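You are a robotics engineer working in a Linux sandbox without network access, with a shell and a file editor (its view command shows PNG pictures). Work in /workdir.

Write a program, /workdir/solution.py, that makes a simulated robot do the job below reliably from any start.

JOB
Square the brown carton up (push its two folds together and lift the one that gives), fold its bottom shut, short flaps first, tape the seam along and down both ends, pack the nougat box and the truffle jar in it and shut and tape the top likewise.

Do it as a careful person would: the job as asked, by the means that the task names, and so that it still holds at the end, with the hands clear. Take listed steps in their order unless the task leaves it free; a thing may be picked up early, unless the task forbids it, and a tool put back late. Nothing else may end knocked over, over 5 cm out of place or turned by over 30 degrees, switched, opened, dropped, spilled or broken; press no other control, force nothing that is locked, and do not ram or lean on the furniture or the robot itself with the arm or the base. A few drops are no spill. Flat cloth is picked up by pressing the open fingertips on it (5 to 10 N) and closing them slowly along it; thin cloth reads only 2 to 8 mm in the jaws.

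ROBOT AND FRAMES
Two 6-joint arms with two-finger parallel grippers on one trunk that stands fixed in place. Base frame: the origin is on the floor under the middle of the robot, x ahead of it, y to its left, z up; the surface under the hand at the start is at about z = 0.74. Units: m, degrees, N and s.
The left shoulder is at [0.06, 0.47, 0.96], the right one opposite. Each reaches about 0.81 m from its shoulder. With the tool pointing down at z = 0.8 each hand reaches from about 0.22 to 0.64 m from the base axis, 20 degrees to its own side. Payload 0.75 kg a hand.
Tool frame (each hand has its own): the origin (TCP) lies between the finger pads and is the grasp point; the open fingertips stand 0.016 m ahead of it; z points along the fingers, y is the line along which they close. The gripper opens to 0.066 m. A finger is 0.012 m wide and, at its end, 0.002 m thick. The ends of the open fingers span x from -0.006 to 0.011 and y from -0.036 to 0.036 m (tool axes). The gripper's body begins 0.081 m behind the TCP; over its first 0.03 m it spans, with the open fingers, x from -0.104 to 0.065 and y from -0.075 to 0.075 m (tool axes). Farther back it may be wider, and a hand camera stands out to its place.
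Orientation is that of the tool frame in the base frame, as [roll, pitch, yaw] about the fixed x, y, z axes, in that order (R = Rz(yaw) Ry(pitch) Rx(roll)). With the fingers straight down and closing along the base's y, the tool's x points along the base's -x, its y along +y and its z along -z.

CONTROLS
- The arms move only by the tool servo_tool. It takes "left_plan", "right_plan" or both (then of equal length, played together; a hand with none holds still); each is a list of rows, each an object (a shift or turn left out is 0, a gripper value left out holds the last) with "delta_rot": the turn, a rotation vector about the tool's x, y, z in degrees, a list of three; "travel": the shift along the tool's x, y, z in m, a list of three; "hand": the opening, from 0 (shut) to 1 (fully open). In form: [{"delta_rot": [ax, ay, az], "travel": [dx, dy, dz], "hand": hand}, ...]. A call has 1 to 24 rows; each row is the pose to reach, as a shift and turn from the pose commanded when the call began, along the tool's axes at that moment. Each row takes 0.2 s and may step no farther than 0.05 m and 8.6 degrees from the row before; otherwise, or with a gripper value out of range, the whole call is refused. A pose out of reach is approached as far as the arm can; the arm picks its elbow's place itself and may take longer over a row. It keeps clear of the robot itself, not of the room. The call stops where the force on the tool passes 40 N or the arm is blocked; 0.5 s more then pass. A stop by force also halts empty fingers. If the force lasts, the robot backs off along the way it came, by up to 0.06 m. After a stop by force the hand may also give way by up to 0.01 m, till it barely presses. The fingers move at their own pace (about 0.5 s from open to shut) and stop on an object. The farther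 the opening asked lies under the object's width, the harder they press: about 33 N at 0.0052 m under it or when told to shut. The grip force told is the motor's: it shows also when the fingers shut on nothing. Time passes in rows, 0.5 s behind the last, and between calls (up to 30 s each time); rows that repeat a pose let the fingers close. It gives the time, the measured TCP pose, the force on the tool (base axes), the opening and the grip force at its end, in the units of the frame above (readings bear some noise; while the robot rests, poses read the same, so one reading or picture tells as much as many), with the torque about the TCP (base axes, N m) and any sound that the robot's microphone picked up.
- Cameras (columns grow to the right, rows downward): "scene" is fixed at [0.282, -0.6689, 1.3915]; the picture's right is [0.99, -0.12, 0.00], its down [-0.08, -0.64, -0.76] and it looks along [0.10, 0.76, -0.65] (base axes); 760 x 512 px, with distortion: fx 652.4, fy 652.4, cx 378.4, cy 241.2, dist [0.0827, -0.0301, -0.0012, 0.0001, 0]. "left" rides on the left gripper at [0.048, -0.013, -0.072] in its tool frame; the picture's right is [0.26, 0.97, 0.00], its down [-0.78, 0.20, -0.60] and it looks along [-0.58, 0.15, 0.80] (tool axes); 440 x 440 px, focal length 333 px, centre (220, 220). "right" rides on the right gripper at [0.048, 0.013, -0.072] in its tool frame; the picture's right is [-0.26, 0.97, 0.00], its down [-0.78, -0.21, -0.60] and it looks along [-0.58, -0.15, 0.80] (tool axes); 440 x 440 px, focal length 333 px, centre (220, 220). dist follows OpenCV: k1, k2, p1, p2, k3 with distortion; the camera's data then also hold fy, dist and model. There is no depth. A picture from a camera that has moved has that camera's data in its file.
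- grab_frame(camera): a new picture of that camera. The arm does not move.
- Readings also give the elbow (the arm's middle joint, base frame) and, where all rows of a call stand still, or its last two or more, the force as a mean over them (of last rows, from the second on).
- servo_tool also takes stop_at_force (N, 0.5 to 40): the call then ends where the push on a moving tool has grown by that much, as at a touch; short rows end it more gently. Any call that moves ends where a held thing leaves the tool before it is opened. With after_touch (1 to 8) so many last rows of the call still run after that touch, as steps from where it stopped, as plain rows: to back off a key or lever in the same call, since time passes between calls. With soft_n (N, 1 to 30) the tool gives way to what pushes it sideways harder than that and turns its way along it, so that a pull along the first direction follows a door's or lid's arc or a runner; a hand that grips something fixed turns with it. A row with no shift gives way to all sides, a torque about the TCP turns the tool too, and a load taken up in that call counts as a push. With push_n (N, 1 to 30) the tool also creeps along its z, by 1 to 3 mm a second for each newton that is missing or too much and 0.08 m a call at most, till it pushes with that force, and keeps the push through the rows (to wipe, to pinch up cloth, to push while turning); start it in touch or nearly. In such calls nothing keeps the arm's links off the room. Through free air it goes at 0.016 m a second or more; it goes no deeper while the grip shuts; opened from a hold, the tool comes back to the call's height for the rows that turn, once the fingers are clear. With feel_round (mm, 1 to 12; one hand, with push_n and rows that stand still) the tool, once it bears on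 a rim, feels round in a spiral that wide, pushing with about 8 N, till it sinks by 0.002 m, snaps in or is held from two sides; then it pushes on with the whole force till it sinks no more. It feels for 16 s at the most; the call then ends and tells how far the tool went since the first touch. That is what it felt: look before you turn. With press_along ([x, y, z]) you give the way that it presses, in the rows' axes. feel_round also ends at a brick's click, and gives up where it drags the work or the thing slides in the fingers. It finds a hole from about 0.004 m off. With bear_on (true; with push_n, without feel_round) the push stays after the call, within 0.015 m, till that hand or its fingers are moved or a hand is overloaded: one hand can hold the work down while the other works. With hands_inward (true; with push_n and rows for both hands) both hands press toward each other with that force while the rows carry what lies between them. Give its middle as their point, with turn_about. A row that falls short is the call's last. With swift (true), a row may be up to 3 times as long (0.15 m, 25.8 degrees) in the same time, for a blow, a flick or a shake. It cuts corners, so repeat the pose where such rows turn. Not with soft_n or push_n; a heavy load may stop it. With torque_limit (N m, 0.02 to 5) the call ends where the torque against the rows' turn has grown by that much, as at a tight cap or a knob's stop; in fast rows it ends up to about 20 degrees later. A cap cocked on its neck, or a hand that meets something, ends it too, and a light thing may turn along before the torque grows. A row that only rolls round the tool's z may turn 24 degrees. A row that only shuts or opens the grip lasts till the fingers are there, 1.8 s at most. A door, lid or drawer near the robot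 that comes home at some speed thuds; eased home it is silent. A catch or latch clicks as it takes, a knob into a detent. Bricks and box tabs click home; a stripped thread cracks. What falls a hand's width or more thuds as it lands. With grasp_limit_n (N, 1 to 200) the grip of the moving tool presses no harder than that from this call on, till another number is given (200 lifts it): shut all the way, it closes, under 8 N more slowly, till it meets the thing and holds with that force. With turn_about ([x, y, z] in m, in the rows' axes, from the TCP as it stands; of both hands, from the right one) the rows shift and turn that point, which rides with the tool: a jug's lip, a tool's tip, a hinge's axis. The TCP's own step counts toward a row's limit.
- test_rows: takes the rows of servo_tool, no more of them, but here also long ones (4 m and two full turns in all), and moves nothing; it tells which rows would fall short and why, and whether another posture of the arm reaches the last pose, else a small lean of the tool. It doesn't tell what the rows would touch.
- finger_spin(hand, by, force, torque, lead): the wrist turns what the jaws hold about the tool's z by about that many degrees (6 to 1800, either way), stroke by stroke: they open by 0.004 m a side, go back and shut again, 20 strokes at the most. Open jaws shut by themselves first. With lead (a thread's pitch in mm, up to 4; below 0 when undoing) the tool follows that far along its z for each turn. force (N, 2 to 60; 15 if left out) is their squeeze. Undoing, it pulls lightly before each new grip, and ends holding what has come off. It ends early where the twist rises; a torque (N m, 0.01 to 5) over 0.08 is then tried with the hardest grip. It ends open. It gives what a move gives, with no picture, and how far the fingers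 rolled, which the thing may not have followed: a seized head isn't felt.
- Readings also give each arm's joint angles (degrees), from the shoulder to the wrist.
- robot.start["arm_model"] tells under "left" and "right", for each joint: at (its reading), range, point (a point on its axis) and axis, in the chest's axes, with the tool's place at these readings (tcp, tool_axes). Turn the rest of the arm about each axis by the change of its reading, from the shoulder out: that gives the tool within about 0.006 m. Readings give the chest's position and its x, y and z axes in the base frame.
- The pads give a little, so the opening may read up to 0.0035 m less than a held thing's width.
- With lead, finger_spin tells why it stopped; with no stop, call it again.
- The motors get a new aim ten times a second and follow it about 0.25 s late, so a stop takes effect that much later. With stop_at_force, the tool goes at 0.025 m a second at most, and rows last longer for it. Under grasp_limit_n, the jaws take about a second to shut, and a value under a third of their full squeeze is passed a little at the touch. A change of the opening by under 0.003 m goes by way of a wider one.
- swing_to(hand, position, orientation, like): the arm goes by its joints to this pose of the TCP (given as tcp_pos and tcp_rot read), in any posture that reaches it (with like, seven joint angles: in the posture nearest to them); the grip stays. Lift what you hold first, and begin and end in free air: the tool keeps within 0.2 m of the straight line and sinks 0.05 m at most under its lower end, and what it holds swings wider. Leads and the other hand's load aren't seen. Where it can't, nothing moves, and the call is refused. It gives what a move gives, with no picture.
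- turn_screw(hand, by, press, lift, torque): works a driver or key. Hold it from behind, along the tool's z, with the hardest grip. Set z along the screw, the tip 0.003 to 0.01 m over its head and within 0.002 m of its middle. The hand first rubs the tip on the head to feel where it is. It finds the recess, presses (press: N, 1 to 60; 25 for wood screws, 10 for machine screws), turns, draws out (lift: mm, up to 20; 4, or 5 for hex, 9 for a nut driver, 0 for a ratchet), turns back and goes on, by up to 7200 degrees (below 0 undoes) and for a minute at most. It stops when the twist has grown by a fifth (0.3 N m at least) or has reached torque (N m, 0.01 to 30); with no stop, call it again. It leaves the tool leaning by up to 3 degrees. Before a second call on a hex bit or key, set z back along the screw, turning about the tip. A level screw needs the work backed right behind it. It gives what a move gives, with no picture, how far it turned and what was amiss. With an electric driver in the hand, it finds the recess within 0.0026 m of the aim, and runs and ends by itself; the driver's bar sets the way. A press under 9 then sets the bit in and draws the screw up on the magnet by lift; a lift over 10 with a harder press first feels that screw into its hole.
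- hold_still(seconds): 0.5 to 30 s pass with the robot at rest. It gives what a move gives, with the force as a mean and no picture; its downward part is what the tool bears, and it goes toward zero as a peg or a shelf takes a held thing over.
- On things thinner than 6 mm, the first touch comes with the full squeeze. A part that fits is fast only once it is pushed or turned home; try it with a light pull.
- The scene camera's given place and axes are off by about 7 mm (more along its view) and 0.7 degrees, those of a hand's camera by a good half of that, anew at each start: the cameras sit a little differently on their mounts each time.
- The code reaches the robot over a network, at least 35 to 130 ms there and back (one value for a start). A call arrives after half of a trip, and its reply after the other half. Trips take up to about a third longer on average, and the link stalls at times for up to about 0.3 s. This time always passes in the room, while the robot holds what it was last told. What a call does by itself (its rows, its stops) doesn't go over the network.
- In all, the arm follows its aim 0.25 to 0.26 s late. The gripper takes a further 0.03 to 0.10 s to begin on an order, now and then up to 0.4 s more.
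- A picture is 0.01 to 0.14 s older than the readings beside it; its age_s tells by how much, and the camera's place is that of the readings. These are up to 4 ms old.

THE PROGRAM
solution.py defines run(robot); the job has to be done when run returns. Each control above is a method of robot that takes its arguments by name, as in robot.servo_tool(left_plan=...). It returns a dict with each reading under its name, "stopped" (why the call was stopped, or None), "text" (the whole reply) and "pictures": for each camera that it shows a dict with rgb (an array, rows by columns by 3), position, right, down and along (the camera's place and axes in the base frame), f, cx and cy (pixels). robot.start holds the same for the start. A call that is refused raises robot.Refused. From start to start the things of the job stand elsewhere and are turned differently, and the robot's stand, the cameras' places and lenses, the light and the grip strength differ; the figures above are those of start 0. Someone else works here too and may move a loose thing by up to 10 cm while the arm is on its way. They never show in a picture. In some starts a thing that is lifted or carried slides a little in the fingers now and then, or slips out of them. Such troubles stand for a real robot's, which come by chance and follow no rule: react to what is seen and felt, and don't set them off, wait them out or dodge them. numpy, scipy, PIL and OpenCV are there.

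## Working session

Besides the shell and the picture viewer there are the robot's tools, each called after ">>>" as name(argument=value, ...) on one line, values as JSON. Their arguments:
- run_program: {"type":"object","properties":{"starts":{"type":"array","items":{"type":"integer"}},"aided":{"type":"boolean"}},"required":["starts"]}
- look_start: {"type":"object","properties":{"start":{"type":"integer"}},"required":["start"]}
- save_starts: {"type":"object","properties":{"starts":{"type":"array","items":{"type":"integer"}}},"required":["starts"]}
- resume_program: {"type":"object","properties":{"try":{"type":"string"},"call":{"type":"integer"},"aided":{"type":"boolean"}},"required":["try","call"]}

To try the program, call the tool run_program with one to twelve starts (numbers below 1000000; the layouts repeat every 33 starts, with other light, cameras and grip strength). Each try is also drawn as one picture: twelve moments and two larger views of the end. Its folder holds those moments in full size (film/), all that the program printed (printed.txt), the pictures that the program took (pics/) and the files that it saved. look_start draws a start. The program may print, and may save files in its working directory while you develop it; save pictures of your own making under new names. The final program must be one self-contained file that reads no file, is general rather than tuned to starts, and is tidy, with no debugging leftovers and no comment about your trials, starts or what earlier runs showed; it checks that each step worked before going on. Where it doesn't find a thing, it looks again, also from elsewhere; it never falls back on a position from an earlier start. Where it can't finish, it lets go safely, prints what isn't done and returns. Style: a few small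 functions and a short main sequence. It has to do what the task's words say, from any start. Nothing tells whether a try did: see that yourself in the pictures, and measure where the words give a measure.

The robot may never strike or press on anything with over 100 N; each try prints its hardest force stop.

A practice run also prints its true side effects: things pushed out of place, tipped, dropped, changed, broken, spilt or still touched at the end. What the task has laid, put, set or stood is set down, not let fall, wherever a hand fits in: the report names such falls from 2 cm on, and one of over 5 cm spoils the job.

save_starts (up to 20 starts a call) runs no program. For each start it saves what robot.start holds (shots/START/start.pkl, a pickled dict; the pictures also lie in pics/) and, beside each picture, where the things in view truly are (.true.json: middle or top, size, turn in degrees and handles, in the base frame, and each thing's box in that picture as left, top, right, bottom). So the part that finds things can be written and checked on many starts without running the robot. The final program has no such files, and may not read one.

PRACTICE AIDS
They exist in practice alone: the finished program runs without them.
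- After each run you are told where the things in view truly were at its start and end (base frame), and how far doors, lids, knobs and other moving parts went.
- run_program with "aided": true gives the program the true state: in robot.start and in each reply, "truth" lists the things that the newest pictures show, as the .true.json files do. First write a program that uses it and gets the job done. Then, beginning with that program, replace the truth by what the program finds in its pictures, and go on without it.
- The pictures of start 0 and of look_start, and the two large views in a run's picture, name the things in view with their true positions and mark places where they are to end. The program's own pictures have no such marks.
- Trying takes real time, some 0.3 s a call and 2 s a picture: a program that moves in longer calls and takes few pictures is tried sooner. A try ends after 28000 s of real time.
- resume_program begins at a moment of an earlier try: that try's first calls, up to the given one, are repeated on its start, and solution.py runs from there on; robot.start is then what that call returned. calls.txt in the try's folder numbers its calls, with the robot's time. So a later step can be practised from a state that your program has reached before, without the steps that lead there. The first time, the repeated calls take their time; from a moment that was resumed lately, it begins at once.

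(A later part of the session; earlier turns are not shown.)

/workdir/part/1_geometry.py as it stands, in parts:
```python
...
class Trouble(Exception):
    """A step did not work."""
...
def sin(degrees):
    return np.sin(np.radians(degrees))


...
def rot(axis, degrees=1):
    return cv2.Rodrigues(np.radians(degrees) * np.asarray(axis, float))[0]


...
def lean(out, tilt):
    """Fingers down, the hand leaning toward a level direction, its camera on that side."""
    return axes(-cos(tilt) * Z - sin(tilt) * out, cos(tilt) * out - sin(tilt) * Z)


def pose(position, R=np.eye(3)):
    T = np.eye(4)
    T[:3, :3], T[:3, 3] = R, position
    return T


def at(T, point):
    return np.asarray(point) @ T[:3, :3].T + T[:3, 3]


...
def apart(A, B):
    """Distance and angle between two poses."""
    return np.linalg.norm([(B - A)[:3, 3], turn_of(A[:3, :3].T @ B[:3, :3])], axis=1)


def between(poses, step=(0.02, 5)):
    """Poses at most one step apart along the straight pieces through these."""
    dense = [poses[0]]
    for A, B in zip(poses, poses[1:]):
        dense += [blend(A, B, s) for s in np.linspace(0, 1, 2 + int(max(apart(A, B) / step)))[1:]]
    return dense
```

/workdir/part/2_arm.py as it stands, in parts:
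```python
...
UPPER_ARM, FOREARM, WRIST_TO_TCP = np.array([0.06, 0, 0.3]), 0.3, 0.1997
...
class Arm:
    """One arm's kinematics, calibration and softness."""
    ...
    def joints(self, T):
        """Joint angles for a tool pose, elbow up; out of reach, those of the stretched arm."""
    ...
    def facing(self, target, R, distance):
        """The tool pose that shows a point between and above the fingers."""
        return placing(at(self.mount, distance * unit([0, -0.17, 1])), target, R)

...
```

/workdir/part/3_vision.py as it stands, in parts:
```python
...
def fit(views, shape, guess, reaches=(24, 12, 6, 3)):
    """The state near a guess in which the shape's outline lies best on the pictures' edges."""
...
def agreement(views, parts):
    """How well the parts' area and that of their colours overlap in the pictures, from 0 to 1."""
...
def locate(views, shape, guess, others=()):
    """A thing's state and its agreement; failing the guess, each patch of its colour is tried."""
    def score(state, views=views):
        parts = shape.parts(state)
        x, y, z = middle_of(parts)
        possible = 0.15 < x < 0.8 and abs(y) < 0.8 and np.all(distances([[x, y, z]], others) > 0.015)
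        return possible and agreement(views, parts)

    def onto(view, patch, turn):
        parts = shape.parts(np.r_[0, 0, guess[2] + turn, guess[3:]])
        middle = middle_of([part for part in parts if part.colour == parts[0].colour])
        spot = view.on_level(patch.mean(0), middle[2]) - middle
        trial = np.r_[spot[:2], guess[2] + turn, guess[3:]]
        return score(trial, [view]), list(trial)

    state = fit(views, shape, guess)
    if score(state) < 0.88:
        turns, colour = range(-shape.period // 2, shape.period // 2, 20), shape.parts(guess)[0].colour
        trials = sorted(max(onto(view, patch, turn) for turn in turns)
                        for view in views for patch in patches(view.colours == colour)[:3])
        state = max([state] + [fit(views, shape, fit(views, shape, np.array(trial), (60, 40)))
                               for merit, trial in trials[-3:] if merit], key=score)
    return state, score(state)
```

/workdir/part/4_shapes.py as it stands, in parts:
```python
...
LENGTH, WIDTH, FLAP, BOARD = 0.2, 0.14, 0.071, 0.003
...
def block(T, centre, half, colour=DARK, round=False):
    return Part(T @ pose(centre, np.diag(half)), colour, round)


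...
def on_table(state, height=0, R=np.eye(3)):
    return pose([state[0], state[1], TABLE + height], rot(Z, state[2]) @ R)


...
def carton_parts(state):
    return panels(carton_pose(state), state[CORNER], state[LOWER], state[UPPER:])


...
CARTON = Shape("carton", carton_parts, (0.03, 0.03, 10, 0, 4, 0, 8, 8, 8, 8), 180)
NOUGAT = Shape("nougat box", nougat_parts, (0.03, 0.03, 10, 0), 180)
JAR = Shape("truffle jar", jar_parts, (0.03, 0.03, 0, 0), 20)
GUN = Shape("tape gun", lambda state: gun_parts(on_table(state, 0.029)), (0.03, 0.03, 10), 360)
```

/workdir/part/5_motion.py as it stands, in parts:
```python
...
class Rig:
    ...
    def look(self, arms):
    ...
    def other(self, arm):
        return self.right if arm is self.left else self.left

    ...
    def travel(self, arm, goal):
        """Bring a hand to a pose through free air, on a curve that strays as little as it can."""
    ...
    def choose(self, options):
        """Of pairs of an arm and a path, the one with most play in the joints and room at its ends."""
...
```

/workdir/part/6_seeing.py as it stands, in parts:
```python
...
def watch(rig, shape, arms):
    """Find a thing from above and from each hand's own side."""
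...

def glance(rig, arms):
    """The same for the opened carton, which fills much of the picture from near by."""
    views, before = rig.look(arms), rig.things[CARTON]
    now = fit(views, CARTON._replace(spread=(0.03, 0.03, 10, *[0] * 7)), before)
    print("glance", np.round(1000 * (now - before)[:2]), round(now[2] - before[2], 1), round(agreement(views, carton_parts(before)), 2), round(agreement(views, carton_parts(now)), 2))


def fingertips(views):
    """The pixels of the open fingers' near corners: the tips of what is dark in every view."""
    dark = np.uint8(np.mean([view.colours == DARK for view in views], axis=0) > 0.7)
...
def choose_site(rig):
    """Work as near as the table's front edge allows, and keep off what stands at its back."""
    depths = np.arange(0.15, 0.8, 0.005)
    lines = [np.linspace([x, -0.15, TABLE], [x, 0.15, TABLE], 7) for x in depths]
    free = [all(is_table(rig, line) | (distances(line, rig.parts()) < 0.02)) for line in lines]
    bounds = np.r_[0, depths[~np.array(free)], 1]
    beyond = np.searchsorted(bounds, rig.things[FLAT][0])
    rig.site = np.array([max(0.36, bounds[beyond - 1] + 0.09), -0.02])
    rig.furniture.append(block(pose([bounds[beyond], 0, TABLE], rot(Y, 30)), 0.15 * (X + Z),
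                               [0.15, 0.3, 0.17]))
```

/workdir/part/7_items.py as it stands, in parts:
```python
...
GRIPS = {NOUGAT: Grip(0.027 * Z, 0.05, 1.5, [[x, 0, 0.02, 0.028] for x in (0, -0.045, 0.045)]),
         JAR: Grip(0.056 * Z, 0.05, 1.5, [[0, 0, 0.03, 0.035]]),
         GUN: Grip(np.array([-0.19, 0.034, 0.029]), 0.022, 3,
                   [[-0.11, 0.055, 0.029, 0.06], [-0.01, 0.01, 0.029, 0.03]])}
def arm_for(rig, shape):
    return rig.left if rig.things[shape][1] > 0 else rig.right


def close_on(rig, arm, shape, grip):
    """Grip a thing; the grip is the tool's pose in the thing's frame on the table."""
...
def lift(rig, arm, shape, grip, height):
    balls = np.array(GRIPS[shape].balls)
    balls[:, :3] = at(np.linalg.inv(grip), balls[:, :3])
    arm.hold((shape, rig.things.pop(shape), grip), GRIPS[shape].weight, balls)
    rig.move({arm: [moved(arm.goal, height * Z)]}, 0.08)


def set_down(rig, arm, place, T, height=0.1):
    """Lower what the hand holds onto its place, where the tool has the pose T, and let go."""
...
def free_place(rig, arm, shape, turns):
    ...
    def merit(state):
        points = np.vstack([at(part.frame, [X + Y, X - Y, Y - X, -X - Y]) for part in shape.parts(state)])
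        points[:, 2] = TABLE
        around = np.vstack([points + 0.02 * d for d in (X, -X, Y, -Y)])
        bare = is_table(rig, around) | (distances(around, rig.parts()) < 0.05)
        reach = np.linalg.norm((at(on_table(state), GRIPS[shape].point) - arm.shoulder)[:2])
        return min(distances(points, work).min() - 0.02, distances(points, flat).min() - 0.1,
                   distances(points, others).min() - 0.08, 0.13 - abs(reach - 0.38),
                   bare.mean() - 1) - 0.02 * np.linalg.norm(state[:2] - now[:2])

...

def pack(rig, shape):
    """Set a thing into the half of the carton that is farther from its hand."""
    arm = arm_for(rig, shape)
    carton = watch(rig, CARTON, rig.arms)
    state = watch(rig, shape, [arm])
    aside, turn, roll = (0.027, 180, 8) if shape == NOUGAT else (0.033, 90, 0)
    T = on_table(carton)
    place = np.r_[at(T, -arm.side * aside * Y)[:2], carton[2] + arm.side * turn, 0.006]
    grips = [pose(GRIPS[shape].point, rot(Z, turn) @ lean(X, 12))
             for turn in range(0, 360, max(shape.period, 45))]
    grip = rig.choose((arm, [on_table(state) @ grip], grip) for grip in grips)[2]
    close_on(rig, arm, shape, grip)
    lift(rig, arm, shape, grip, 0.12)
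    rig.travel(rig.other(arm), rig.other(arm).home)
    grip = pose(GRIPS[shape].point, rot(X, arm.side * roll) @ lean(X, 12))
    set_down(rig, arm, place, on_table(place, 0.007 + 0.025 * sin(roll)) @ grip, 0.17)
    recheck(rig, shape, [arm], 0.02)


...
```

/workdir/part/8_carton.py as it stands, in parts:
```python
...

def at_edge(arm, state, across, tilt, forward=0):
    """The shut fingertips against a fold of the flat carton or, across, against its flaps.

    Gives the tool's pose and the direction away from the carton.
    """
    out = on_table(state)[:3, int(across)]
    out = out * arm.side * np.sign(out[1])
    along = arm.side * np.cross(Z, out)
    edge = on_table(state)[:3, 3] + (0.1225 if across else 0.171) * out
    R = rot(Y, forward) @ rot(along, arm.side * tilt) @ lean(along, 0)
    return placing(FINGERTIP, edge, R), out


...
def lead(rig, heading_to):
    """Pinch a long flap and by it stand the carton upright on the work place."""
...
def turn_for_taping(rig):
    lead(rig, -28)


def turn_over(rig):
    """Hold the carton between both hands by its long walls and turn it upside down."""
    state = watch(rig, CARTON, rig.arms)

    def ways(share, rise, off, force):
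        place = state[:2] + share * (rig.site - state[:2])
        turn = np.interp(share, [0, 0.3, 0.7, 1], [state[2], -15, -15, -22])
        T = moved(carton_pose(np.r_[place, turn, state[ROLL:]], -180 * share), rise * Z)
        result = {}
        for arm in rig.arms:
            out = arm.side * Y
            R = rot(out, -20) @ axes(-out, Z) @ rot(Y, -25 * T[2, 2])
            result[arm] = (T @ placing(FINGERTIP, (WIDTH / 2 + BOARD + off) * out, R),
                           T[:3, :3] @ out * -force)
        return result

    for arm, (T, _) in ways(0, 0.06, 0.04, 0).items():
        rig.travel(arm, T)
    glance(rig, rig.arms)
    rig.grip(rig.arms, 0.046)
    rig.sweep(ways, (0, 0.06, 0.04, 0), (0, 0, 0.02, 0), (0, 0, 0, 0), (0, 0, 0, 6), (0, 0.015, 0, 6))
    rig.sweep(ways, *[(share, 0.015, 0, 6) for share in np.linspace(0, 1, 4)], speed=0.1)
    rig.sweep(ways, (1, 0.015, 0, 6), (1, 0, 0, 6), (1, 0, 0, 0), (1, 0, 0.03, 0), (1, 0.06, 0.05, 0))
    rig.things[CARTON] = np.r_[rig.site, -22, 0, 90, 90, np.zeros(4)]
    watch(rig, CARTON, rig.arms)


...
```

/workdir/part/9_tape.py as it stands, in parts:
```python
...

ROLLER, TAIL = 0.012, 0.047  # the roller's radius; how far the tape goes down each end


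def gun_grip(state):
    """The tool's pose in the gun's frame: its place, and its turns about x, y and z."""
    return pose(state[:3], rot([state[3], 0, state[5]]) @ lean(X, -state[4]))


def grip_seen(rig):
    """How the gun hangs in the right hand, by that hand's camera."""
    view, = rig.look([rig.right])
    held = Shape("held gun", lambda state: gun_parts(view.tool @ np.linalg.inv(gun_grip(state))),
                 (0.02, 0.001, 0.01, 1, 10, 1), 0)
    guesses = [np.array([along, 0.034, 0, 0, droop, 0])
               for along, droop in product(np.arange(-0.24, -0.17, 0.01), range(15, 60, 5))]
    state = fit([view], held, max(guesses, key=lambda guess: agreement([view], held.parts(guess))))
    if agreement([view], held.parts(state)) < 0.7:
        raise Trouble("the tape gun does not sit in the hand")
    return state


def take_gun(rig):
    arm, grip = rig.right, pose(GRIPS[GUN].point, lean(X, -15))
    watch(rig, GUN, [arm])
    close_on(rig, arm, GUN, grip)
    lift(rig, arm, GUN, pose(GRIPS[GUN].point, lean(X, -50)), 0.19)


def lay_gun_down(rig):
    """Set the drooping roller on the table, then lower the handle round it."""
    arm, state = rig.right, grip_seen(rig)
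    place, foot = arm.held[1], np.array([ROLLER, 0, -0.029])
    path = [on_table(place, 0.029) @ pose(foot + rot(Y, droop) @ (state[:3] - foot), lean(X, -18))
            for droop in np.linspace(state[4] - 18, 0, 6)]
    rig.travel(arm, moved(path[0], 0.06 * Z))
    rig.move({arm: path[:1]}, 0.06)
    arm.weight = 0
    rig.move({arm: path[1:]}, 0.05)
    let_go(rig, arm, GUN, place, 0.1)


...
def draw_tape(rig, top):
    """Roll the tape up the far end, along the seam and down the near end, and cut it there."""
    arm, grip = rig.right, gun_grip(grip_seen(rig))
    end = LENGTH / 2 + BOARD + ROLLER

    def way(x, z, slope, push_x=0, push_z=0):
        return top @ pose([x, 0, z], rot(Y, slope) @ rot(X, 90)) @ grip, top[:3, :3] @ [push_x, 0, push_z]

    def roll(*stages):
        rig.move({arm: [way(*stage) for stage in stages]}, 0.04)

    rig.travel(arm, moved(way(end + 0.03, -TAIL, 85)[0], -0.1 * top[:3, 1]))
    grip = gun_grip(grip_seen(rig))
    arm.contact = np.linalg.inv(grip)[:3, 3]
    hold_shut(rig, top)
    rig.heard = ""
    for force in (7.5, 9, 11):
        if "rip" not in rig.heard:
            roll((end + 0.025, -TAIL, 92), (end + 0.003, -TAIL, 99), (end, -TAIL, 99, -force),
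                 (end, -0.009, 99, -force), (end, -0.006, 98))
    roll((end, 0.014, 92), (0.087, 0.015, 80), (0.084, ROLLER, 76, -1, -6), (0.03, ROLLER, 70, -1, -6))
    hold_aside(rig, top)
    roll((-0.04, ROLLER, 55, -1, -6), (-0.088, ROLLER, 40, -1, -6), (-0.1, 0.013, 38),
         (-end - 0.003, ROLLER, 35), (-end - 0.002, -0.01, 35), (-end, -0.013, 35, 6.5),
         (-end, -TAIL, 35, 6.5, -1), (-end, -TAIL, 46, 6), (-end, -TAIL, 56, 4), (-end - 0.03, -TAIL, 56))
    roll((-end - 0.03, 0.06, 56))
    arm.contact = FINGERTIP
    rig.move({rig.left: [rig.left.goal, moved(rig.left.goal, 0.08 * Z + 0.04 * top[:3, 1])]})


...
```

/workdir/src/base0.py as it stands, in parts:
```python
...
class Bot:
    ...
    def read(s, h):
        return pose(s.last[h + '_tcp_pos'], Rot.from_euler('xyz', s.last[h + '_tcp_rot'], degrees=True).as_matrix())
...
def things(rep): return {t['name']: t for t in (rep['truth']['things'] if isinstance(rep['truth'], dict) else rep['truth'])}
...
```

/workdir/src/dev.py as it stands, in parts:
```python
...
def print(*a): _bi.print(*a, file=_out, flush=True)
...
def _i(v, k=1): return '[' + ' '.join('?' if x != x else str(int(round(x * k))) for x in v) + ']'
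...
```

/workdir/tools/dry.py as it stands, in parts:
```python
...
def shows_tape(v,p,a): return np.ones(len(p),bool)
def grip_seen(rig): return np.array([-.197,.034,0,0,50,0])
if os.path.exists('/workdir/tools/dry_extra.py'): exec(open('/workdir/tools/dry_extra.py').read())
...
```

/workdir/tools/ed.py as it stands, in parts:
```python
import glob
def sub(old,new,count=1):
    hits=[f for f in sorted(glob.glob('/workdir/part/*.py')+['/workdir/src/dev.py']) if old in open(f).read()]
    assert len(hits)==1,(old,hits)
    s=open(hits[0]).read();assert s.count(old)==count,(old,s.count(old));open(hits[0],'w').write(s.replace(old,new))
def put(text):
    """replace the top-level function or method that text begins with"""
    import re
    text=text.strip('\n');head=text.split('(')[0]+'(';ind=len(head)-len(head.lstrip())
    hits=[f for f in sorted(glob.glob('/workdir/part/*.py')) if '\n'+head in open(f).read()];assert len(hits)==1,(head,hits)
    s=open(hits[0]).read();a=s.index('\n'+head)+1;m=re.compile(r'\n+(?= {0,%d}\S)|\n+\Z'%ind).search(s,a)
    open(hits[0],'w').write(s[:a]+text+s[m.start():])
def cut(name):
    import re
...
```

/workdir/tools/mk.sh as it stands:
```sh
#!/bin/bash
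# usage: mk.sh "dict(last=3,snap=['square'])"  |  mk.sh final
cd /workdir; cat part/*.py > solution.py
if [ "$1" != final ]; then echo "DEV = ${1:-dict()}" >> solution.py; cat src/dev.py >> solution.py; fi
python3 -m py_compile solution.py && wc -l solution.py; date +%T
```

View /workdir/view/a.jpg

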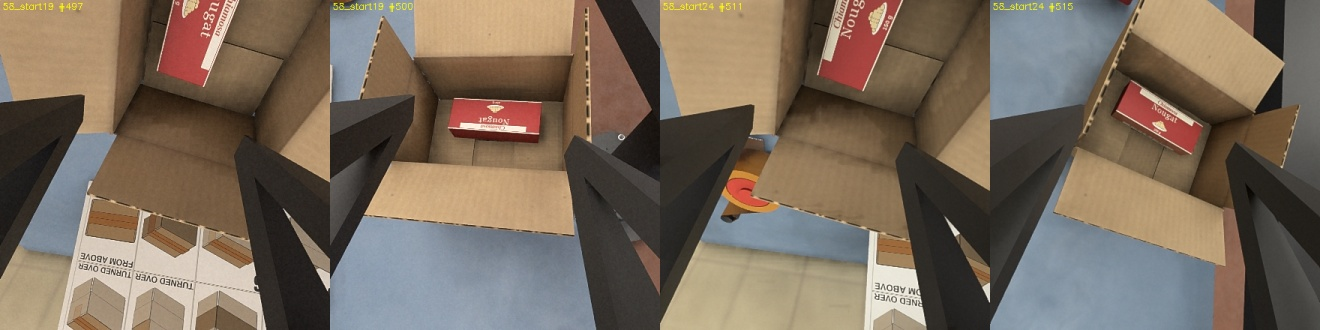

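```bash
cd /workdir && cat > /tmp/e.py <<'E'
exec(open('/workdir/tools/ed.py').read())
sub('''ROLLER, TAIL = 0.012, 0.047  # the roller's radius; how far the tape goes down each end
''','''ROLLER, TAIL = 0.012, 0.047  # the roller's radius; how far the tape goes down each end
SLANT = 35  # of the fingers on the handle; the gun's weight may pull it on to 50
''')
sub('lean(X, -15))','lean(X, -SLANT))')
sub('lean(X, -18))','lean(X, -SLANT))')
sub('state[4] - 18','state[4] - SLANT')
sub('range(15, 60, 5)','range(25, 60, 5)')
sub('(-end - 0.002, -0.01, 35), (-end, -0.013, 35, 6.5)','(-end - 0.003, -0.016, 35), (-end, -0.019, 35, 6.5)')
sub('''0.13 - abs(reach - 0.38),
''','''0.51 - reach, grip[0] - 0.41,
''')
sub('''        reach = np.linalg.norm((at(on_table(state), GRIPS[shape].point) - arm.shoulder)[:2])
''','''        grip = at(on_table(state), GRIPS[shape].point)
        reach = np.linalg.norm((grip - arm.shoulder)[:2])
''')
sub('grip[0] - 0.41,','grip[0] - (0.42 if shape == GUN else 0.31),')
put('''
def glance(rig, arms):
    """The same for the opened carton, which fills much of the picture from near by."""
    views, before = rig.look(arms), rig.things[CARTON]
    now = fit(views, CARTON._replace(spread=(0.03, 0.03, 10, *[0] * 7)), before)
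    shifted = any(apart(on_table(before), on_table(now)) > [0.012, 6])
    if shifted or agreement(views, carton_parts(now)) < 0.6:
        raise Trouble("the carton is no longer where it was")
''')
sub('''        state = max([state] + [fit(views, shape, fit(views, shape, np.array(trial), (60, 40)))
                               for merit, trial in trials[-3:] if merit], key=score)
''','''        rivals = [fit(views, shape, fit(views, shape, np.array(trial), (60, 40)))
                  for merit, trial in trials[-3:] if merit]
        state = max([state] + rivals, key=lambda trial: score(trial) + 0.06 * (trial is state))
''')
put('''
def pack(rig, shape):
    carton = watch(rig, CARTON, rig.arms)
    if not is_inside(rig.things[shape], carton):
        put_in(rig, shape, carton)
    for arm in rig.arms[::-1 if shape == JAR else 1]:
        rig.travel(rig.other(arm), rig.other(arm).home)
        rig.travel(arm, arm.facing(on_table(carton)[:3, 3], lean(-arm.side * Y, -27), 0.37))
        state, score = locate(rig.look([arm]), shape, rig.things[shape])
        if score > 0.5 and is_inside(state, carton):
            rig.things[shape] = state
            return
    rig.things[shape] = rig.things[shape] * [1, 1, 1, 0]
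    watch(rig, shape, rig.arms)
    raise Trouble(f"the {shape.name} is not in the carton")
''')
sub('''def pack(rig, shape):
''','''def put_in(rig, shape, carton):
    """Set a thing into the half of the carton that is farther from its hand."""
    arm = arm_for(rig, shape)
    state = watch(rig, shape, [arm])
    aside, turn, roll = (0.027, 180, 8) if shape == NOUGAT else (0.033, 90, 0)
    spot = at(on_table(carton), -arm.side * aside * Y)
    place = np.r_[spot[:2], carton[2] + arm.side * turn, 2 * BOARD]
    grips = [pose(GRIPS[shape].point, rot(Z, turn) @ lean(X, 12))
             for turn in range(0, 360, max(shape.period, 45))]
    grip = rig.choose((arm, [on_table(state) @ grip], grip) for grip in grips)[2]
    close_on(rig, arm, shape, grip)
    lift(rig, arm, shape, grip, 0.12)
    rig.travel(rig.other(arm), rig.other(arm).home)
    grip = pose(GRIPS[shape].point, rot(X, arm.side * roll) @ lean(X, 12))
    set_down(rig, arm, place, on_table(place, 0.007 + 0.025 * sin(roll)) @ grip, 0.17)


def is_inside(state, carton):
    x, y, _ = rot(Z, -carton[2]) @ (state[:3] - carton[:3])
    return abs(x) < LENGTH / 2 and abs(y) < WIDTH / 2


def pack(rig, shape):
''')
E
python3 /tmp/e.py; grep -n "0.007 + 0.025" part/*; sed -i 's/^def grip_seen(rig): return np.array(\[-.197,.034,0,0,50,0\])/def grip_seen(rig): return np.array([-.193,.034,0,0,float(os.environ.get("DROOP",50)),0])\ndef locate(v,shape,g,*a): return g,1/' tools/dry.py; export OMP_NUM_THREADS=1; (DROOP=33 LIM=12 python3 tools/dry.py 0 19 > /tmp/d1 2>&1 &  DROOP=52 LIM=12 python3 tools/dry.py 3 10 > /tmp/d2 2>&1; wait); cat /tmp/d1 /tmp/d2
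```

```text
part/7_items.py:112:    set_down(rig, arm, place, on_table(place, 0.007 + 0.025 * sin(roll)) @ grip, 0.17)
0 [ 0.36 -0.02] t=989 stand_up>lead>travel r PLATE 1 mm; fold_long_flaps>come_to r 6 q5; fold_long_flaps r 6 q4; fold_long_flaps>check_flaps r 3 q4; tape>take_gun>close_on r 9 q4; tape>take_gun>lift r 9 q4; tape>lay_gun_down r 9 q4; tape>lay_gun_down>let_go r 9 q4; spread_flaps r 7 q4; pack>put_in>close_on l 9 q4; pack>put_in>lift l 9 q4; tape>draw_tape>roll r 5 q4
19 [ 0.415 -0.02 ] t=994 stand_up>lead>travel r PLATE 2 mm; stand_up>lead r PLATE 2 mm; stand_up>lead r 9 q4; fold_long_flaps r 9 q4; fold_long_flaps>check_flaps r 9 q4; tape>take_gun>close_on r 8 q4; tape>take_gun>lift r 8 q4; tape>lay_gun_down r 9 q4; tape>lay_gun_down>let_go r 9 q4; pack>put_in>set_down l 12 q1; pack>put_in>set_down>let_go l 12 q2; pack>put_in>set_down r 6 q2; pack>put_in>set_down>let_go r 6 q2; tape>draw_tape>roll r 4 q4
3 [ 0.36 -0.02] t=1006 stand_up>lead>travel r PLATE 1 mm; fold_long_flaps>come_to r 6 q5; fold_long_flaps r 6 q4; fold_long_flaps>check_flaps r 3 q4; tape>take_gun>close_on r 9 q4; tape>take_gun>lift r 9 q4; tape>lay_gun_down r 9 q4; tape>lay_gun_down>let_go r 9 q4; spread_flaps r 7 q4; pack>put_in>close_on l 11 q4; pack>put_in>lift l 11 q4; tape>draw_tape>roll r PLATE -1 mm
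10 [ 0.405 -0.02 ] t=1005 put_aside>set_down r 12 q5; put_aside>set_down>let_go r 12 q5; stand_up>lead r 12 q2; fold_long_flaps r 8 q4; fold_long_flaps>check_flaps r 9 q4; tape>take_gun>close_on r 9 q4; tape>take_gun>lift r 9 q4; tape>draw_tape>roll r 10 q2; tape>lay_gun_down r 9 q4; tape>lay_gun_down>let_go r 9 q4; spread_flaps r 11 q4
```

```bash
cd /workdir && cat > /tmp/a.py <<'E'
exec(open('/workdir/tools/lib.py').read())
arm=Arm('right',-1);end=.115;plate=[block(pose(0), [0, 0, 0.5], [0.195, 1, 0.335])]
S=[(end+.03,-TAIL,85),(end + 0.025, -TAIL, 92),(end, -TAIL, 99),(end, -0.009, 99),(end, 0.014, 92), (0.087, 0.015, 80), (0.084, ROLLER, 76), (0.03, ROLLER, 70),(-0.04, ROLLER, 55), (-0.088, ROLLER, 40),(-end - 0.003, ROLLER, 35),(-end, -TAIL, 35),(-end, -TAIL, 56),(-end - 0.03, -TAIL, 56),(-end - 0.03, 0.06, 56)]
for site in ((.36,-.02),(.36,-.06),(.415,-.02),(.415,-.06)):
  for hd in (-20,-28,-36):
    o=f'{site} h{hd}: '
    for droop in (33,42,52):
        top=on_table([*site,hd],.104);grip=gun_grip(np.array([-.193,.034,0,0,droop,0]))
        for hh in (.104,.173):
            top=on_table([*site,hd],hh)
            P=between([top @ pose([x, 0, z], rot(Y, s) @ rot(X, 90)) @ grip for x,z,s in S]);q=np.array([arm.joints(T) for T in P])
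            o+=f'w{q[:,4].min():.0f} e{q[:,2].min():.0f} '
        o+='| '
    print(o)
E
python3 /tmp/a.py
```

```text
(0.36, -0.02) h-20: w10 e76 w22 e66 | w24 e67 w37 e54 | w40 e54 w52 e34 | 
(0.36, -0.02) h-28: w13 e85 w25 e73 | w27 e74 w40 e60 | w42 e60 w54 e41 | 
(0.36, -0.02) h-36: w14 e68 w23 e56 | w23 e55 w35 e37 | w37 e32 w49 e11 | 
(0.36, -0.06) h-20: w8 e82 w20 e72 | w22 e74 w34 e62 | w37 e62 w49 e47 | 
(0.36, -0.06) h-28: w10 e92 w23 e83 | w25 e85 w37 e74 | w40 e74 w53 e59 | 
(0.36, -0.06) h-36: w12 e82 w25 e71 | w24 e72 w35 e58 | w36 e57 w48 e37 | 
(0.415, -0.02) h-20: w9 e57 w21 e43 | w24 e44 w35 e11 | w40 e11 w51 e11 | 
(0.415, -0.02) h-28: w13 e72 w25 e61 | w28 e62 w40 e47 | w44 e46 w57 e11 | 
(0.415, -0.02) h-36: w15 e70 w28 e57 | w29 e57 w40 e37 | w43 e36 w55 e11 | 
(0.415, -0.06) h-20: w6 e64 w18 e52 | w21 e53 w33 e35 | w36 e35 w48 e11 | 
(0.415, -0.06) h-28: w10 e77 w23 e67 | w25 e68 w37 e55 | w41 e55 w53 e36 | 
(0.415, -0.06) h-36: w13 e83 w25 e71 | w27 e72 w40 e58 | w42 e58 w54 e37 | 
```

```bash
cd /workdir && cat > /tmp/e.py <<'E'
exec(open('/workdir/tools/ed.py').read())
sub('''    rig.site = np.array([max(0.36, bounds[beyond - 1] + 0.09), -0.02])
''','''    rig.site = np.array([0.36, -0.02]) + max(0, bounds[beyond - 1] - 0.27) * np.array([1, -0.5])
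''')
sub('[state[2], -15, -15, -22]','[state[2], -15, -15, SEAM]')
sub('rig.site, -22, 0','rig.site, SEAM, 0')
sub('lead(rig, -28)','lead(rig, SEAM)')
sub('''def at_edge(''','''SEAM = -28  # the heading at which the right arm can take the tape gun along the whole seam


def at_edge(''')
E
python3 /tmp/e.py; export OMP_NUM_THREADS=1; (DROOP=33 LIM=7 python3 tools/dry.py 0 19 > /tmp/d1 2>&1 &  DROOP=52 LIM=7 python3 tools/dry.py 3 19 > /tmp/d2 2>&1; wait); cat /tmp/d1 /tmp/d2
```

```text
0 [ 0.36 -0.02] t=1003 stand_up>lead>travel r PLATE 1 mm; fold_long_flaps r 0 q5; fold_long_flaps>check_flaps r 3 q4; spread_flaps r 1 q4; fold_long_flaps>come_to r 0 q5; tape>draw_tape>roll r 7 q4
19 [ 0.415 -0.048] t=1007 spread_flaps>come_to l -3 q2; pack>put_in>set_down l -7 q2; pack>put_in>set_down>let_go l -7 q2; tape>draw_tape>roll r 5 q4
3 [ 0.36 -0.02] t=1006 stand_up>lead>travel r PLATE 1 mm; fold_long_flaps r 0 q5; fold_long_flaps>check_flaps r 3 q4; spread_flaps r 1 q4; fold_long_flaps>come_to r 0 q5; tape>draw_tape>roll r PLATE 5 mm
19 [ 0.415 -0.048] t=984 spread_flaps>come_to l -3 q2; pack>put_in>set_down l -7 q2; pack>put_in>set_down>let_go l -7 q2
```

```bash
cd /workdir && cat >> /tmp/a.py <<'E'
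print(S)
for hd,hh in ((-28,.173),(-25,.173),(-25,.104),(-22,.104)):
    top=on_table([.415,-.02,hd],hh);grip=gun_grip(np.array([-.197,.034,0,0,52,0]))
    print(hd,hh,_i([np.linalg.norm(at(top @ pose([x, 0, z], rot(Y, s) @ rot(X, 90)) @ grip,-WRIST_TO_TCP*Z)-arm.shoulder) for x,z,s in S],1000))
E
python3 /tmp/a.py | tail -4
```

```text
-28 0.173 [571 587 593 610 605 570 559 541 532 546 561 542 525 536 588]
-25 0.173 [580 598 604 621 614 574 562 539 521 529 542 522 510 520 574]
-25 0.104 [552 571 579 592 581 538 527 502 488 504 521 508 485 495 537]
-22 0.104 [561 582 590 603 591 543 530 501 477 486 501 488 470 478 522]
```

```bash
cd /workdir && cat > /tmp/e.py <<'E'
exec(open('/workdir/tools/ed.py').read())
sub('''    rig.site = np.array([0.36, -0.02]) + max(0, bounds[beyond - 1] - 0.27) * np.array([1, -0.5])
''','''    rig.site = np.array([max(0.36, bounds[beyond - 1] + 0.09), -0.02])
''')
sub('[state[2], -15, -15, SEAM]','[state[2], -15, -15, -25]')
sub('rig.site, SEAM, 0','rig.site, -25, 0')
sub('''    lead(rig, SEAM)''','''    """Turn the seam so that the right arm can take the tape gun along all of it."""
    lead(rig, np.interp(rig.site[0], [0.36, 0.42], [-26, -32]))''')
sub('''SEAM = -28  # the heading at which the right arm can take the tape gun along the whole seam


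''','')
sub('roll((-end - 0.03, 0.06, 56))','roll((-end - 0.03, 0.03, 60))')
E
python3 /tmp/e.py; export OMP_NUM_THREADS=1; (DROOP=33 LIM=7 python3 tools/dry.py 0  > /tmp/d1 2>&1 &  DROOP=52 LIM=7 python3 tools/dry.py 19 > /tmp/d2 2>&1; wait); cat /tmp/d1 /tmp/d2; tools/mk.sh "dict(tries=2)"
```

```text
0 [ 0.36 -0.02] t=991 stand_up>lead>travel r PLATE 1 mm; fold_long_flaps>check_flaps r 6 q4; spread_flaps r 4 q4; fold_long_flaps>come_to r 3 q5; fold_long_flaps r 3 q5; tape>draw_tape>roll r 6 q4
19 [ 0.415 -0.02 ] t=1004 stand_up>lead>travel r PLATE 2 mm; stand_up>lead r PLATE 2 mm; fold_long_flaps r 5 q4; fold_long_flaps>check_flaps r 4 q4; pack>put_in>set_down r 6 q2; pack>put_in>set_down>let_go r 6 q2
1486 solution.py
17:05:38
```

>>> run_program(starts=[19,24,2,5,0,3], aided=true)

```text
start 19: the program ran to its end; ended at 1580 s after 701 calls; force stops 0; side effects: none; picture: runs/059_start19/film.png
truly, at the start (base frame, m): brown carton middle [0.478, 0.065, 0.742], turned -102.0 degrees; nougat box middle [0.469, 0.273, 0.757], turned -144.0 degrees; brown carton inside top [0.435, 0.074, 0.813], turned -102.0 degrees; truffle jar middle [0.458, -0.254, 0.776], turned 3.0 degrees; brown carton back bottom flap middle [0.365, -0.054, 0.751], turned to 0.0 degrees (shut 90.0, open 0.0); brown carton back wall middle [0.449, -0.072, 0.751], turned to 178.0 degrees (shut 90.0, open 0.0); brown carton front bottom flap middle [0.394, 0.083, 0.742], turned to 0.0 degrees (shut 90.0, open 0.0); brown carton back top flap middle [0.533, -0.09, 0.751], turned to 0.0 degrees (shut 90.0, open 0.0); brown carton left bottom flap middle [0.404, 0.112, 0.748], turned to 0.0 degrees (shut 90.0, open 0.0); brown carton left wall middle [0.485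, 0.094, 0.748], turned to 2.0 degrees (shut 90.0, open 0.0); brown carton front top flap middle [0.563, 0.047, 0.742], turned to 0.0 degrees (shut 90.0, open 0.0); brown carton left top flap middle [0.565, 0.077, 0.748], turned to 0.0 degrees (shut 90.0, open 0.0); red tape gun middle [0.532, -0.413, 0.769], turned 19.0 degrees; leaflet middle [0.761, -0.063, 0.873], turned -94.0 degrees
truly, at the end (base frame, m): brown carton middle [0.365, -0.089, 0.792], turned 157.0 degrees; red tape gun middle [0.534, -0.415, 0.769], turned 19.0 degrees
truly, parts that move: brown carton back bottom flap turns from 90 (shut) to 0 (open) degrees: 0 at the start, -13 to 90.4 on the way, 90 at the end; brown carton back wall turns from 90 (shut) to 0 (open) degrees: 178 at the start, 45 to 178 on the way, 90.4 at the end; brown carton front bottom flap turns from 90 (shut) to 0 (open) degrees: 0 at the start, -0.6 to 90.4 on the way, 90 at the end; brown carton back top flap turns from 90 (shut) to 0 (open) degrees: 0 at the start, -107.9 to 90.4 on the way, 90.3 at the end; brown carton left bottom flap turns from 90 (shut) to 0 (open) degrees: 0 at the start, 0 to 138.4 on the way, 89.7 at the end; brown carton left wall turns from 90 (shut) to 0 (open) degrees: 2 at the start, 2 to 135 on the way, 89.6 at the end; brown carton front top flap turns from 90 (shut) to 0 (open) degrees: 0 at the start, -109.6 to 90.4 on the way, 90.3 at the end; brown carton left top flap turns from 90 (shut) to 0 (open) degrees: 0 at the start, 0 to 140.5 on the way, 90 at the end

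start 24: the program ran to its end; ended at 1716 s after 735 calls; force stops 0; side effects: none; picture: runs/059_start24/film.png
truly, at the start (base frame, m): brown carton middle [0.361, 0.145, 0.742], turned -13.0 degrees; nougat box middle [0.394, 0.418, 0.757], turned -79.0 degrees; brown carton inside top [0.352, 0.102, 0.813], turned -13.0 degrees; truffle jar middle [0.371, -0.068, 0.776], turned -92.0 degrees; brown carton left bottom flap middle [0.314, 0.071, 0.748], turned to 0.0 degrees (shut 90.0, open 0.0); brown carton front bottom flap middle [0.343, 0.061, 0.742], turned to 0.0 degrees (shut 90.0, open 0.0); brown carton back bottom flap middle [0.479, 0.031, 0.751], turned to 0.0 degrees (shut 90.0, open 0.0); brown carton left wall middle [0.332, 0.152, 0.748], turned to 2.0 degrees (shut 90.0, open 0.0); brown carton left top flap middle [0.35, 0.232, 0.748], turned to 0.0 degrees (shut 90.0, open 0.0); brown carton back wall middle [0.498, 0.115, 0.751], turned to 178.0 degrees (shut 90.0, open 0.0); brown carton front top flap middle [0.38, 0.23, 0.742], turned to 0.0 degrees (shut 90.0, open 0.0); brown carton back top flap middle [0.517, 0.199, 0.751], turned to 0.0 degrees (shut 90.0, open 0.0); brown carton right top flap middle [0.545, 0.189, 0.744], turned to -0.0 degrees (shut 90.0, open 0.0); red tape gun middle [0.514, -0.241, 0.769], turned 20.0 degrees
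truly, at the end (base frame, m): brown carton middle [0.336, -0.092, 0.792], turned 158.0 degrees; red tape gun middle [0.518, -0.241, 0.769], turned 20.0 degrees; brown carton front top flap middle [0.349, -0.059, 0.843], turned to 90.3 degrees (shut 90.0, open 0.0)
truly, parts that move: brown carton left bottom flap turns from 90 (shut) to 0 (open) degrees: 0 at the start, 0 to 138.5 on the way, 89.7 at the end; brown carton front bottom flap turns from 90 (shut) to 0 (open) degrees: 0 at the start, 0 to 90.4 on the way, 90 at the end; brown carton back bottom flap turns from 90 (shut) to 0 (open) degrees: 0 at the start, -11.4 to 90.4 on the way, 90 at the end; brown carton left wall turns from 90 (shut) to 0 (open) degrees: 2 at the start, 2 to 135 on the way, 90 at the end; brown carton left top flap turns from 90 (shut) to 0 (open) degrees: 0 at the start, 0 to 141 on the way, 90 at the end; brown carton back wall turns from 90 (shut) to 0 (open) degrees: 178 at the start, 45 to 178 on the way, 90 at the end; brown carton front top flap turns from 90 (shut) to 0 (open) degrees: 0 at the start, -113.3 to 90.4 on the way, 90.3 at the end; brown carton back top flap turns from 90 (shut) to 0 (open) degrees: 0 at the start, -107.5 to 90.4 on the way, 90.3 at the end

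start 2: the program ran to its end; ended at 1615 s after 717 calls; force stops 0; side effects: none; picture: runs/059_start2/film.png
truly, at the start (base frame, m): brown carton middle [0.373, 0.005, 0.742], turned -12.0 degrees; nougat box middle [0.422, 0.269, 0.757], turned 134.0 degrees; brown carton inside top [0.364, -0.039, 0.813], turned -12.0 degrees; truffle jar middle [0.295, -0.324, 0.776], turned 114.0 degrees; brown carton front bottom flap middle [0.355, -0.08, 0.742], turned to 0.0 degrees (shut 90.0, open 0.0); brown carton left bottom flap middle [0.326, -0.069, 0.748], turned to 0.0 degrees (shut 90.0, open 0.0); brown carton back bottom flap middle [0.492, -0.109, 0.751], turned to 0.0 degrees (shut 90.0, open 0.0); brown carton left wall middle [0.344, 0.011, 0.748], turned to 2.0 degrees (shut 90.0, open 0.0); brown carton back wall middle [0.51, -0.025, 0.751], turned to 178.0 degrees (shut 90.0, open 0.0); brown carton left top flap middle [0.361, 0.092, 0.748], turned to 0.0 degrees (shut 90.0, open 0.0); brown carton front top flap middle [0.392, 0.089, 0.742], turned to 0.0 degrees (shut 90.0, open 0.0); brown carton back top flap middle [0.528, 0.059, 0.751], turned to 0.0 degrees (shut 90.0, open 0.0); red tape gun middle [0.438, -0.462, 0.769], turned 6.0 degrees; leaflet middle [0.772, -0.094, 0.873], turned -87.0 degrees
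truly, at the end (base frame, m): brown carton middle [0.325, -0.097, 0.792], turned 158.0 degrees; red tape gun middle [0.441, -0.462, 0.769], turned 5.0 degrees; brown carton front top flap middle [0.338, -0.064, 0.843], turned to 90.3 degrees (shut 90.0, open 0.0)
truly, parts that move: brown carton front bottom flap turns from 90 (shut) to 0 (open) degrees: 0 at the start, -1.2 to 90.4 on the way, 90 at the end; brown carton left bottom flap turns from 90 (shut) to 0 (open) degrees: 0 at the start, 0 to 138.3 on the way, 89.7 at the end; brown carton back bottom flap turns from 90 (shut) to 0 (open) degrees: 0 at the start, -12.7 to 90.4 on the way, 90 at the end; brown carton left wall turns from 90 (shut) to 0 (open) degrees: 2 at the start, 2 to 135 on the way, 89.6 at the end; brown carton back wall turns from 90 (shut) to 0 (open) degrees: 178 at the start, 45 to 178 on the way, 90.4 at the end; brown carton left top flap turns from 90 (shut) to 0 (open) degrees: 0 at the start, 0 to 140.4 on the way, 90 at the end; brown carton front top flap turns from 90 (shut) to 0 (open) degrees: 0 at the start, -109.9 to 90.4 on the way, 90.3 at the end; brown carton back top flap turns from 90 (shut) to 0 (open) degrees: 0 at the start, -109.1 to 90.4 on the way, 90.3 at the end

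start 5: the program ran to its end; ended at 967 s after 452 calls; force stops 0; side effects: none; picture: runs/059_start5/film.png
truly, at the start (base frame, m): nougat box middle [0.52, 0.377, 0.757], turned -58.0 degrees; brown carton inside top [0.329, 0.021, 0.813], turned -56.0 degrees; truffle jar middle [0.31, -0.167, 0.776], turned -112.0 degrees; brown carton left top flap middle [0.417, 0.116, 0.748], turned to 0.0 degrees (shut 90.0, open 0.0); brown carton left wall middle [0.349, 0.07, 0.748], turned to 2.0 degrees (shut 90.0, open 0.0); brown carton front top flap middle [0.437, 0.093, 0.742], turned to 0.0 degrees (shut 90.0, open 0.0); brown carton left bottom flap middle [0.28, 0.025, 0.748], turned to 0.0 degrees (shut 90.0, open 0.0); brown carton front bottom flap middle [0.294, -0.003, 0.742], turned to 0.0 degrees (shut 90.0, open 0.0); brown carton back bottom flap middle [0.372, -0.119, 0.751], turned to 0.0 degrees (shut 90.0, open 0.0); brown carton right bottom flap middle [0.392, -0.142, 0.744], turned to -0.0 degrees (shut 90.0, open 0.0); brown carton back top flap middle [0.515, -0.023, 0.751], turned to 0.0 degrees (shut 90.0, open 0.0); brown carton back wall middle [0.444, -0.071, 0.751], turned to 178.0 degrees (shut 90.0, open 0.0); brown carton right wall middle [0.46, -0.096, 0.744], turned to 2.0 degrees (shut 90.0, open 0.0); brown carton right top flap middle [0.529, -0.05, 0.744], turned to -0.0 degrees (shut 90.0, open 0.0)
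truly, at the end (base frame, m): brown carton middle [0.337, -0.088, 0.861], turned -27.0 degrees; nougat box middle [0.512, 0.386, 0.757], turned 180.0 degrees; brown carton inside top [0.369, -0.024, 0.906], turned -27.0 degrees; truffle jar middle [0.326, -0.512, 0.776], turned 78.0 degrees; brown carton front bottom flap middle [0.353, -0.056, 0.912], turned to 90.3 degrees (shut 90.0, open 0.0); brown carton left bottom flap middle [0.309, 0.006, 0.908], turned to 90.0 degrees (shut 90.0, open 0.0); brown carton back bottom flap middle [0.385, 0.008, 0.912], turned to 90.3 degrees (shut 90.0, open 0.0); brown carton left wall middle [0.278, 0.022, 0.861], turned to 89.9 degrees (shut 90.0, open 0.0); brown carton right bottom flap middle [0.428, -0.054, 0.908], turned to 90.0 degrees (shut 90.0, open 0.0); brown carton back wall middle [0.401, 0.04, 0.861], turned to 90.1 degrees (shut 90.0, open 0.0); brown carton front top flap middle [0.337, -0.088, 0.775], turned to 0.1 degrees (shut 90.0, open 0.0); brown carton right wall middle [0.46, -0.069, 0.861], turned to 89.9 degrees (shut 90.0, open 0.0); brown carton left top flap middle [0.278, 0.022, 0.779], turned to 0.0 degrees (shut 90.0, open 0.0); brown carton back top flap middle [0.4, 0.04, 0.775], turned to 1.5 degrees (shut 90.0, open 0.0); brown carton right top flap middle [0.46, -0.069, 0.779], turned to -0.0 degrees (shut 90.0, open 0.0); red tape gun middle [0.513, -0.426, 0.769], turned -20.0 degrees
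truly, parts that move: brown carton left top flap turns from 90 (shut) to 0 (open) degrees: 0 at the start, 0 to 0 on the way, 0 at the end; brown carton left wall turns from 90 (shut) to 0 (open) degrees: 2 at the start, 2 to 135 on the way, 89.9 at the end; brown carton front top flap turns from 90 (shut) to 0 (open) degrees: 0 at the start, -1.5 to 3.6 on the way, 0.1 at the end; brown carton left bottom flap turns from 90 (shut) to 0 (open) degrees: 0 at the start, 0 to 138.9 on the way, 90 at the end; brown carton front bottom flap turns from 90 (shut) to 0 (open) degrees: 0 at the start, -1.2 to 90.4 on the way, 90.3 at the end; brown carton back bottom flap turns from 90 (shut) to 0 (open) degrees: 0 at the start, -12.4 to 90.4 on the way, 90.3 at the end; brown carton right bottom flap turns from 90 (shut) to 0 (open) degrees: -0 at the start, -0 to 138.3 on the way, 90 at the end; brown carton back top flap turns from 90 (shut) to 0 (open) degrees: 0 at the start, -0.2 to 2.5 on the way, 1.5 at the end

start 0: the program ran to its end; ended at 1078 s after 479 calls; force stops 0; side effects: none; picture: runs/059_start0/film.png
truly, at the start (base frame, m): brown carton middle [0.35, 0.048, 0.742], turned -84.0 degrees; nougat box middle [0.363, 0.304, 0.757], turned 71.0 degrees; brown carton inside top [0.306, 0.043, 0.813], turned -84.0 degrees; truffle jar middle [0.445, -0.289, 0.776], turned -171.0 degrees; brown carton back wall middle [0.365, -0.091, 0.751], turned to 178.0 degrees (shut 90.0, open 0.0); brown carton back bottom flap middle [0.279, -0.101, 0.751], turned to 0.0 degrees (shut 90.0, open 0.0); brown carton right wall middle [0.368, -0.122, 0.744], turned to 2.0 degrees (shut 90.0, open 0.0); brown carton right bottom flap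 middle [0.286, -0.13, 0.744], turned to -0.0 degrees (shut 90.0, open 0.0); brown carton back top flap middle [0.451, -0.082, 0.751], turned to 0.0 degrees (shut 90.0, open 0.0); brown carton right top flap middle [0.45, -0.113, 0.744], turned to -0.0 degrees (shut 90.0, open 0.0); brown carton front bottom flap middle [0.264, 0.038, 0.742], turned to 0.0 degrees (shut 90.0, open 0.0); brown carton left wall middle [0.347, 0.078, 0.748], turned to 2.0 degrees (shut 90.0, open 0.0); brown carton left top flap middle [0.429, 0.086, 0.748], turned to 0.0 degrees (shut 90.0, open 0.0); brown carton left bottom flap middle [0.265, 0.069, 0.748], turned to 0.0 degrees (shut 90.0, open 0.0); brown carton front top flap middle [0.436, 0.057, 0.742], turned to 0.0 degrees (shut 90.0, open 0.0); leaflet middle [0.649, 0.077, 0.873], turned -79.0 degrees
truly, at the end (base frame, m): brown carton middle [0.331, -0.086, 0.861], turned -27.0 degrees; nougat box middle [0.358, 0.388, 0.757], turned -1.0 degrees; brown carton inside top [0.364, -0.022, 0.906], turned -27.0 degrees; truffle jar middle [0.32, -0.573, 0.776], turned 19.0 degrees; brown carton front bottom flap middle [0.347, -0.054, 0.912], turned to 90.3 degrees (shut 90.0, open 0.0); brown carton right bottom flap middle [0.423, -0.052, 0.908], turned to 90.0 degrees (shut 90.0, open 0.0); brown carton left bottom flap middle [0.305, 0.008, 0.908], turned to 90.0 degrees (shut 90.0, open 0.0); brown carton back bottom flap middle [0.381, 0.01, 0.912], turned to 90.3 degrees (shut 90.0, open 0.0); brown carton right wall middle [0.455, -0.068, 0.861], turned to 89.6 degrees (shut 90.0, open 0.0); brown carton left wall middle [0.274, 0.025, 0.861], turned to 89.6 degrees (shut 90.0, open 0.0); brown carton front top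 flap middle [0.332, -0.085, 0.775], turned to 1.8 degrees (shut 90.0, open 0.0); brown carton back wall middle [0.397, 0.042, 0.861], turned to 90.4 degrees (shut 90.0, open 0.0); brown carton right top flap middle [0.455, -0.068, 0.779], turned to -0.0 degrees (shut 90.0, open 0.0); brown carton left top flap middle [0.274, 0.025, 0.779], turned to 0.0 degrees (shut 90.0, open 0.0); brown carton back top flap middle [0.397, 0.042, 0.775], turned to -0.1 degrees (shut 90.0, open 0.0)
truly, parts that move: brown carton back wall turns from 90 (shut) to 0 (open) degrees: 178 at the start, 45 to 178 on the way, 90.4 at the end; brown carton back bottom flap turns from 90 (shut) to 0 (open) degrees: 0 at the start, -12.3 to 90.4 on the way, 90.3 at the end; brown carton right wall turns from 90 (shut) to 0 (open) degrees: 2 at the start, 2 to 135 on the way, 89.6 at the end; brown carton right bottom flap turns from 90 (shut) to 0 (open) degrees: -0 at the start, -0 to 138.5 on the way, 90 at the end; brown carton back top flap turns from 90 (shut) to 0 (open) degrees: 0 at the start, -0.3 to 4 on the way, -0.1 at the end; brown carton right top flap turns from 90 (shut) to 0 (open) degrees: -0 at the start, -0 to -0 on the way, -0 at the end; brown carton front bottom flap turns from 90 (shut) to 0 (open) degrees: 0 at the start, -1.4 to 90.4 on the way, 90.3 at the end; brown carton left wall turns from 90 (shut) to 0 (open) degrees: 2 at the start, 2 to 135 on the way, 89.6 at the end

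start 3: the program ran to its end; ended at 1077 s after 483 calls; force stops 0; side effects: none; picture: runs/059_start3/film.png
truly, at the start (base frame, m): nougat box middle [0.391, 0.363, 0.757], turned -78.0 degrees; brown carton inside top [0.26, 0.151, 0.813], turned -73.0 degrees; truffle jar middle [0.403, -0.203, 0.776], turned 168.0 degrees; brown carton back wall middle [0.345, 0.03, 0.751], turned to 178.0 degrees (shut 90.0, open 0.0); brown carton back bottom flap middle [0.262, 0.005, 0.751], turned to 0.0 degrees (shut 90.0, open 0.0); brown carton back top flap middle [0.427, 0.056, 0.751], turned to 0.0 degrees (shut 90.0, open 0.0); brown carton front top flap middle [0.385, 0.19, 0.742], turned to 0.0 degrees (shut 90.0, open 0.0); brown carton left wall middle [0.294, 0.193, 0.748], turned to 2.0 degrees (shut 90.0, open 0.0); brown carton left bottom flap middle [0.215, 0.168, 0.748], turned to 0.0 degrees (shut 90.0, open 0.0); brown carton left top flap middle [0.373, 0.217, 0.748], turned to 0.0 degrees (shut 90.0, open 0.0); leaflet middle [0.691, 0.002, 0.873], turned -77.0 degrees; red tape gun middle [0.5, -0.335, 0.769], turned 0.0 degrees; white wine bottle middle [0.787, 0.52, 0.89], turned -99.0 degrees
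truly, at the end (base frame, m): brown carton middle [0.331, -0.088, 0.861], turned -26.0 degrees; nougat box middle [0.388, 0.421, 0.757], turned -180.0 degrees; brown carton inside top [0.362, -0.023, 0.906], turned -26.0 degrees; truffle jar middle [0.331, -0.51, 0.776], turned -2.0 degrees; brown carton front bottom flap middle [0.346, -0.056, 0.912], turned to 90.3 degrees (shut 90.0, open 0.0); brown carton right bottom flap middle [0.423, -0.052, 0.908], turned to 90.0 degrees (shut 90.0, open 0.0); brown carton left bottom flap middle [0.303, 0.004, 0.908], turned to 90.0 degrees (shut 90.0, open 0.0); brown carton back bottom flap middle [0.381, 0.008, 0.912], turned to 90.3 degrees (shut 90.0, open 0.0); brown carton right wall middle [0.455, -0.068, 0.861], turned to 88.5 degrees (shut 90.0, open 0.0); brown carton left wall middle [0.272, 0.02, 0.861], turned to 88.5 degrees (shut 90.0, open 0.0); brown carton front top flap middle [0.331, -0.087, 0.775], turned to 1.9 degrees (shut 90.0, open 0.0); brown carton back wall middle [0.396, 0.04, 0.861], turned to 91.5 degrees (shut 90.0, open 0.0); brown carton right top flap middle [0.455, -0.068, 0.779], turned to -0.0 degrees (shut 90.0, open 0.0); brown carton left top flap middle [0.272, 0.02, 0.779], turned to 0.0 degrees (shut 90.0, open 0.0); brown carton back top flap middle [0.396, 0.04, 0.775], turned to -0.2 degrees (shut 90.0, open 0.0)
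truly, parts that move: brown carton back wall turns from 90 (shut) to 0 (open) degrees: 178 at the start, 45 to 178 on the way, 91.5 at the end; brown carton back bottom flap turns from 90 (shut) to 0 (open) degrees: 0 at the start, -12.2 to 90.4 on the way, 90.3 at the end; brown carton back top flap turns from 90 (shut) to 0 (open) degrees: 0 at the start, -0.4 to 2.7 on the way, -0.2 at the end; brown carton front top flap turns from 90 (shut) to 0 (open) degrees: 0 at the start, -0.9 to 4.5 on the way, 1.9 at the end; brown carton left wall turns from 90 (shut) to 0 (open) degrees: 2 at the start, 2 to 135 on the way, 88.5 at the end; brown carton left bottom flap turns from 90 (shut) to 0 (open) degrees: 0 at the start, 0 to 138.5 on the way, 90 at the end; brown carton left top flap turns from 90 (shut) to 0 (open) degrees: 0 at the start, 0 to 0 on the way, 0 at the end; brown carton front bottom flap turns from 90 (shut) to 0 (open) degrees: 0 at the start, -0.1 to 90.4 on the way, 90.3 at the end
```

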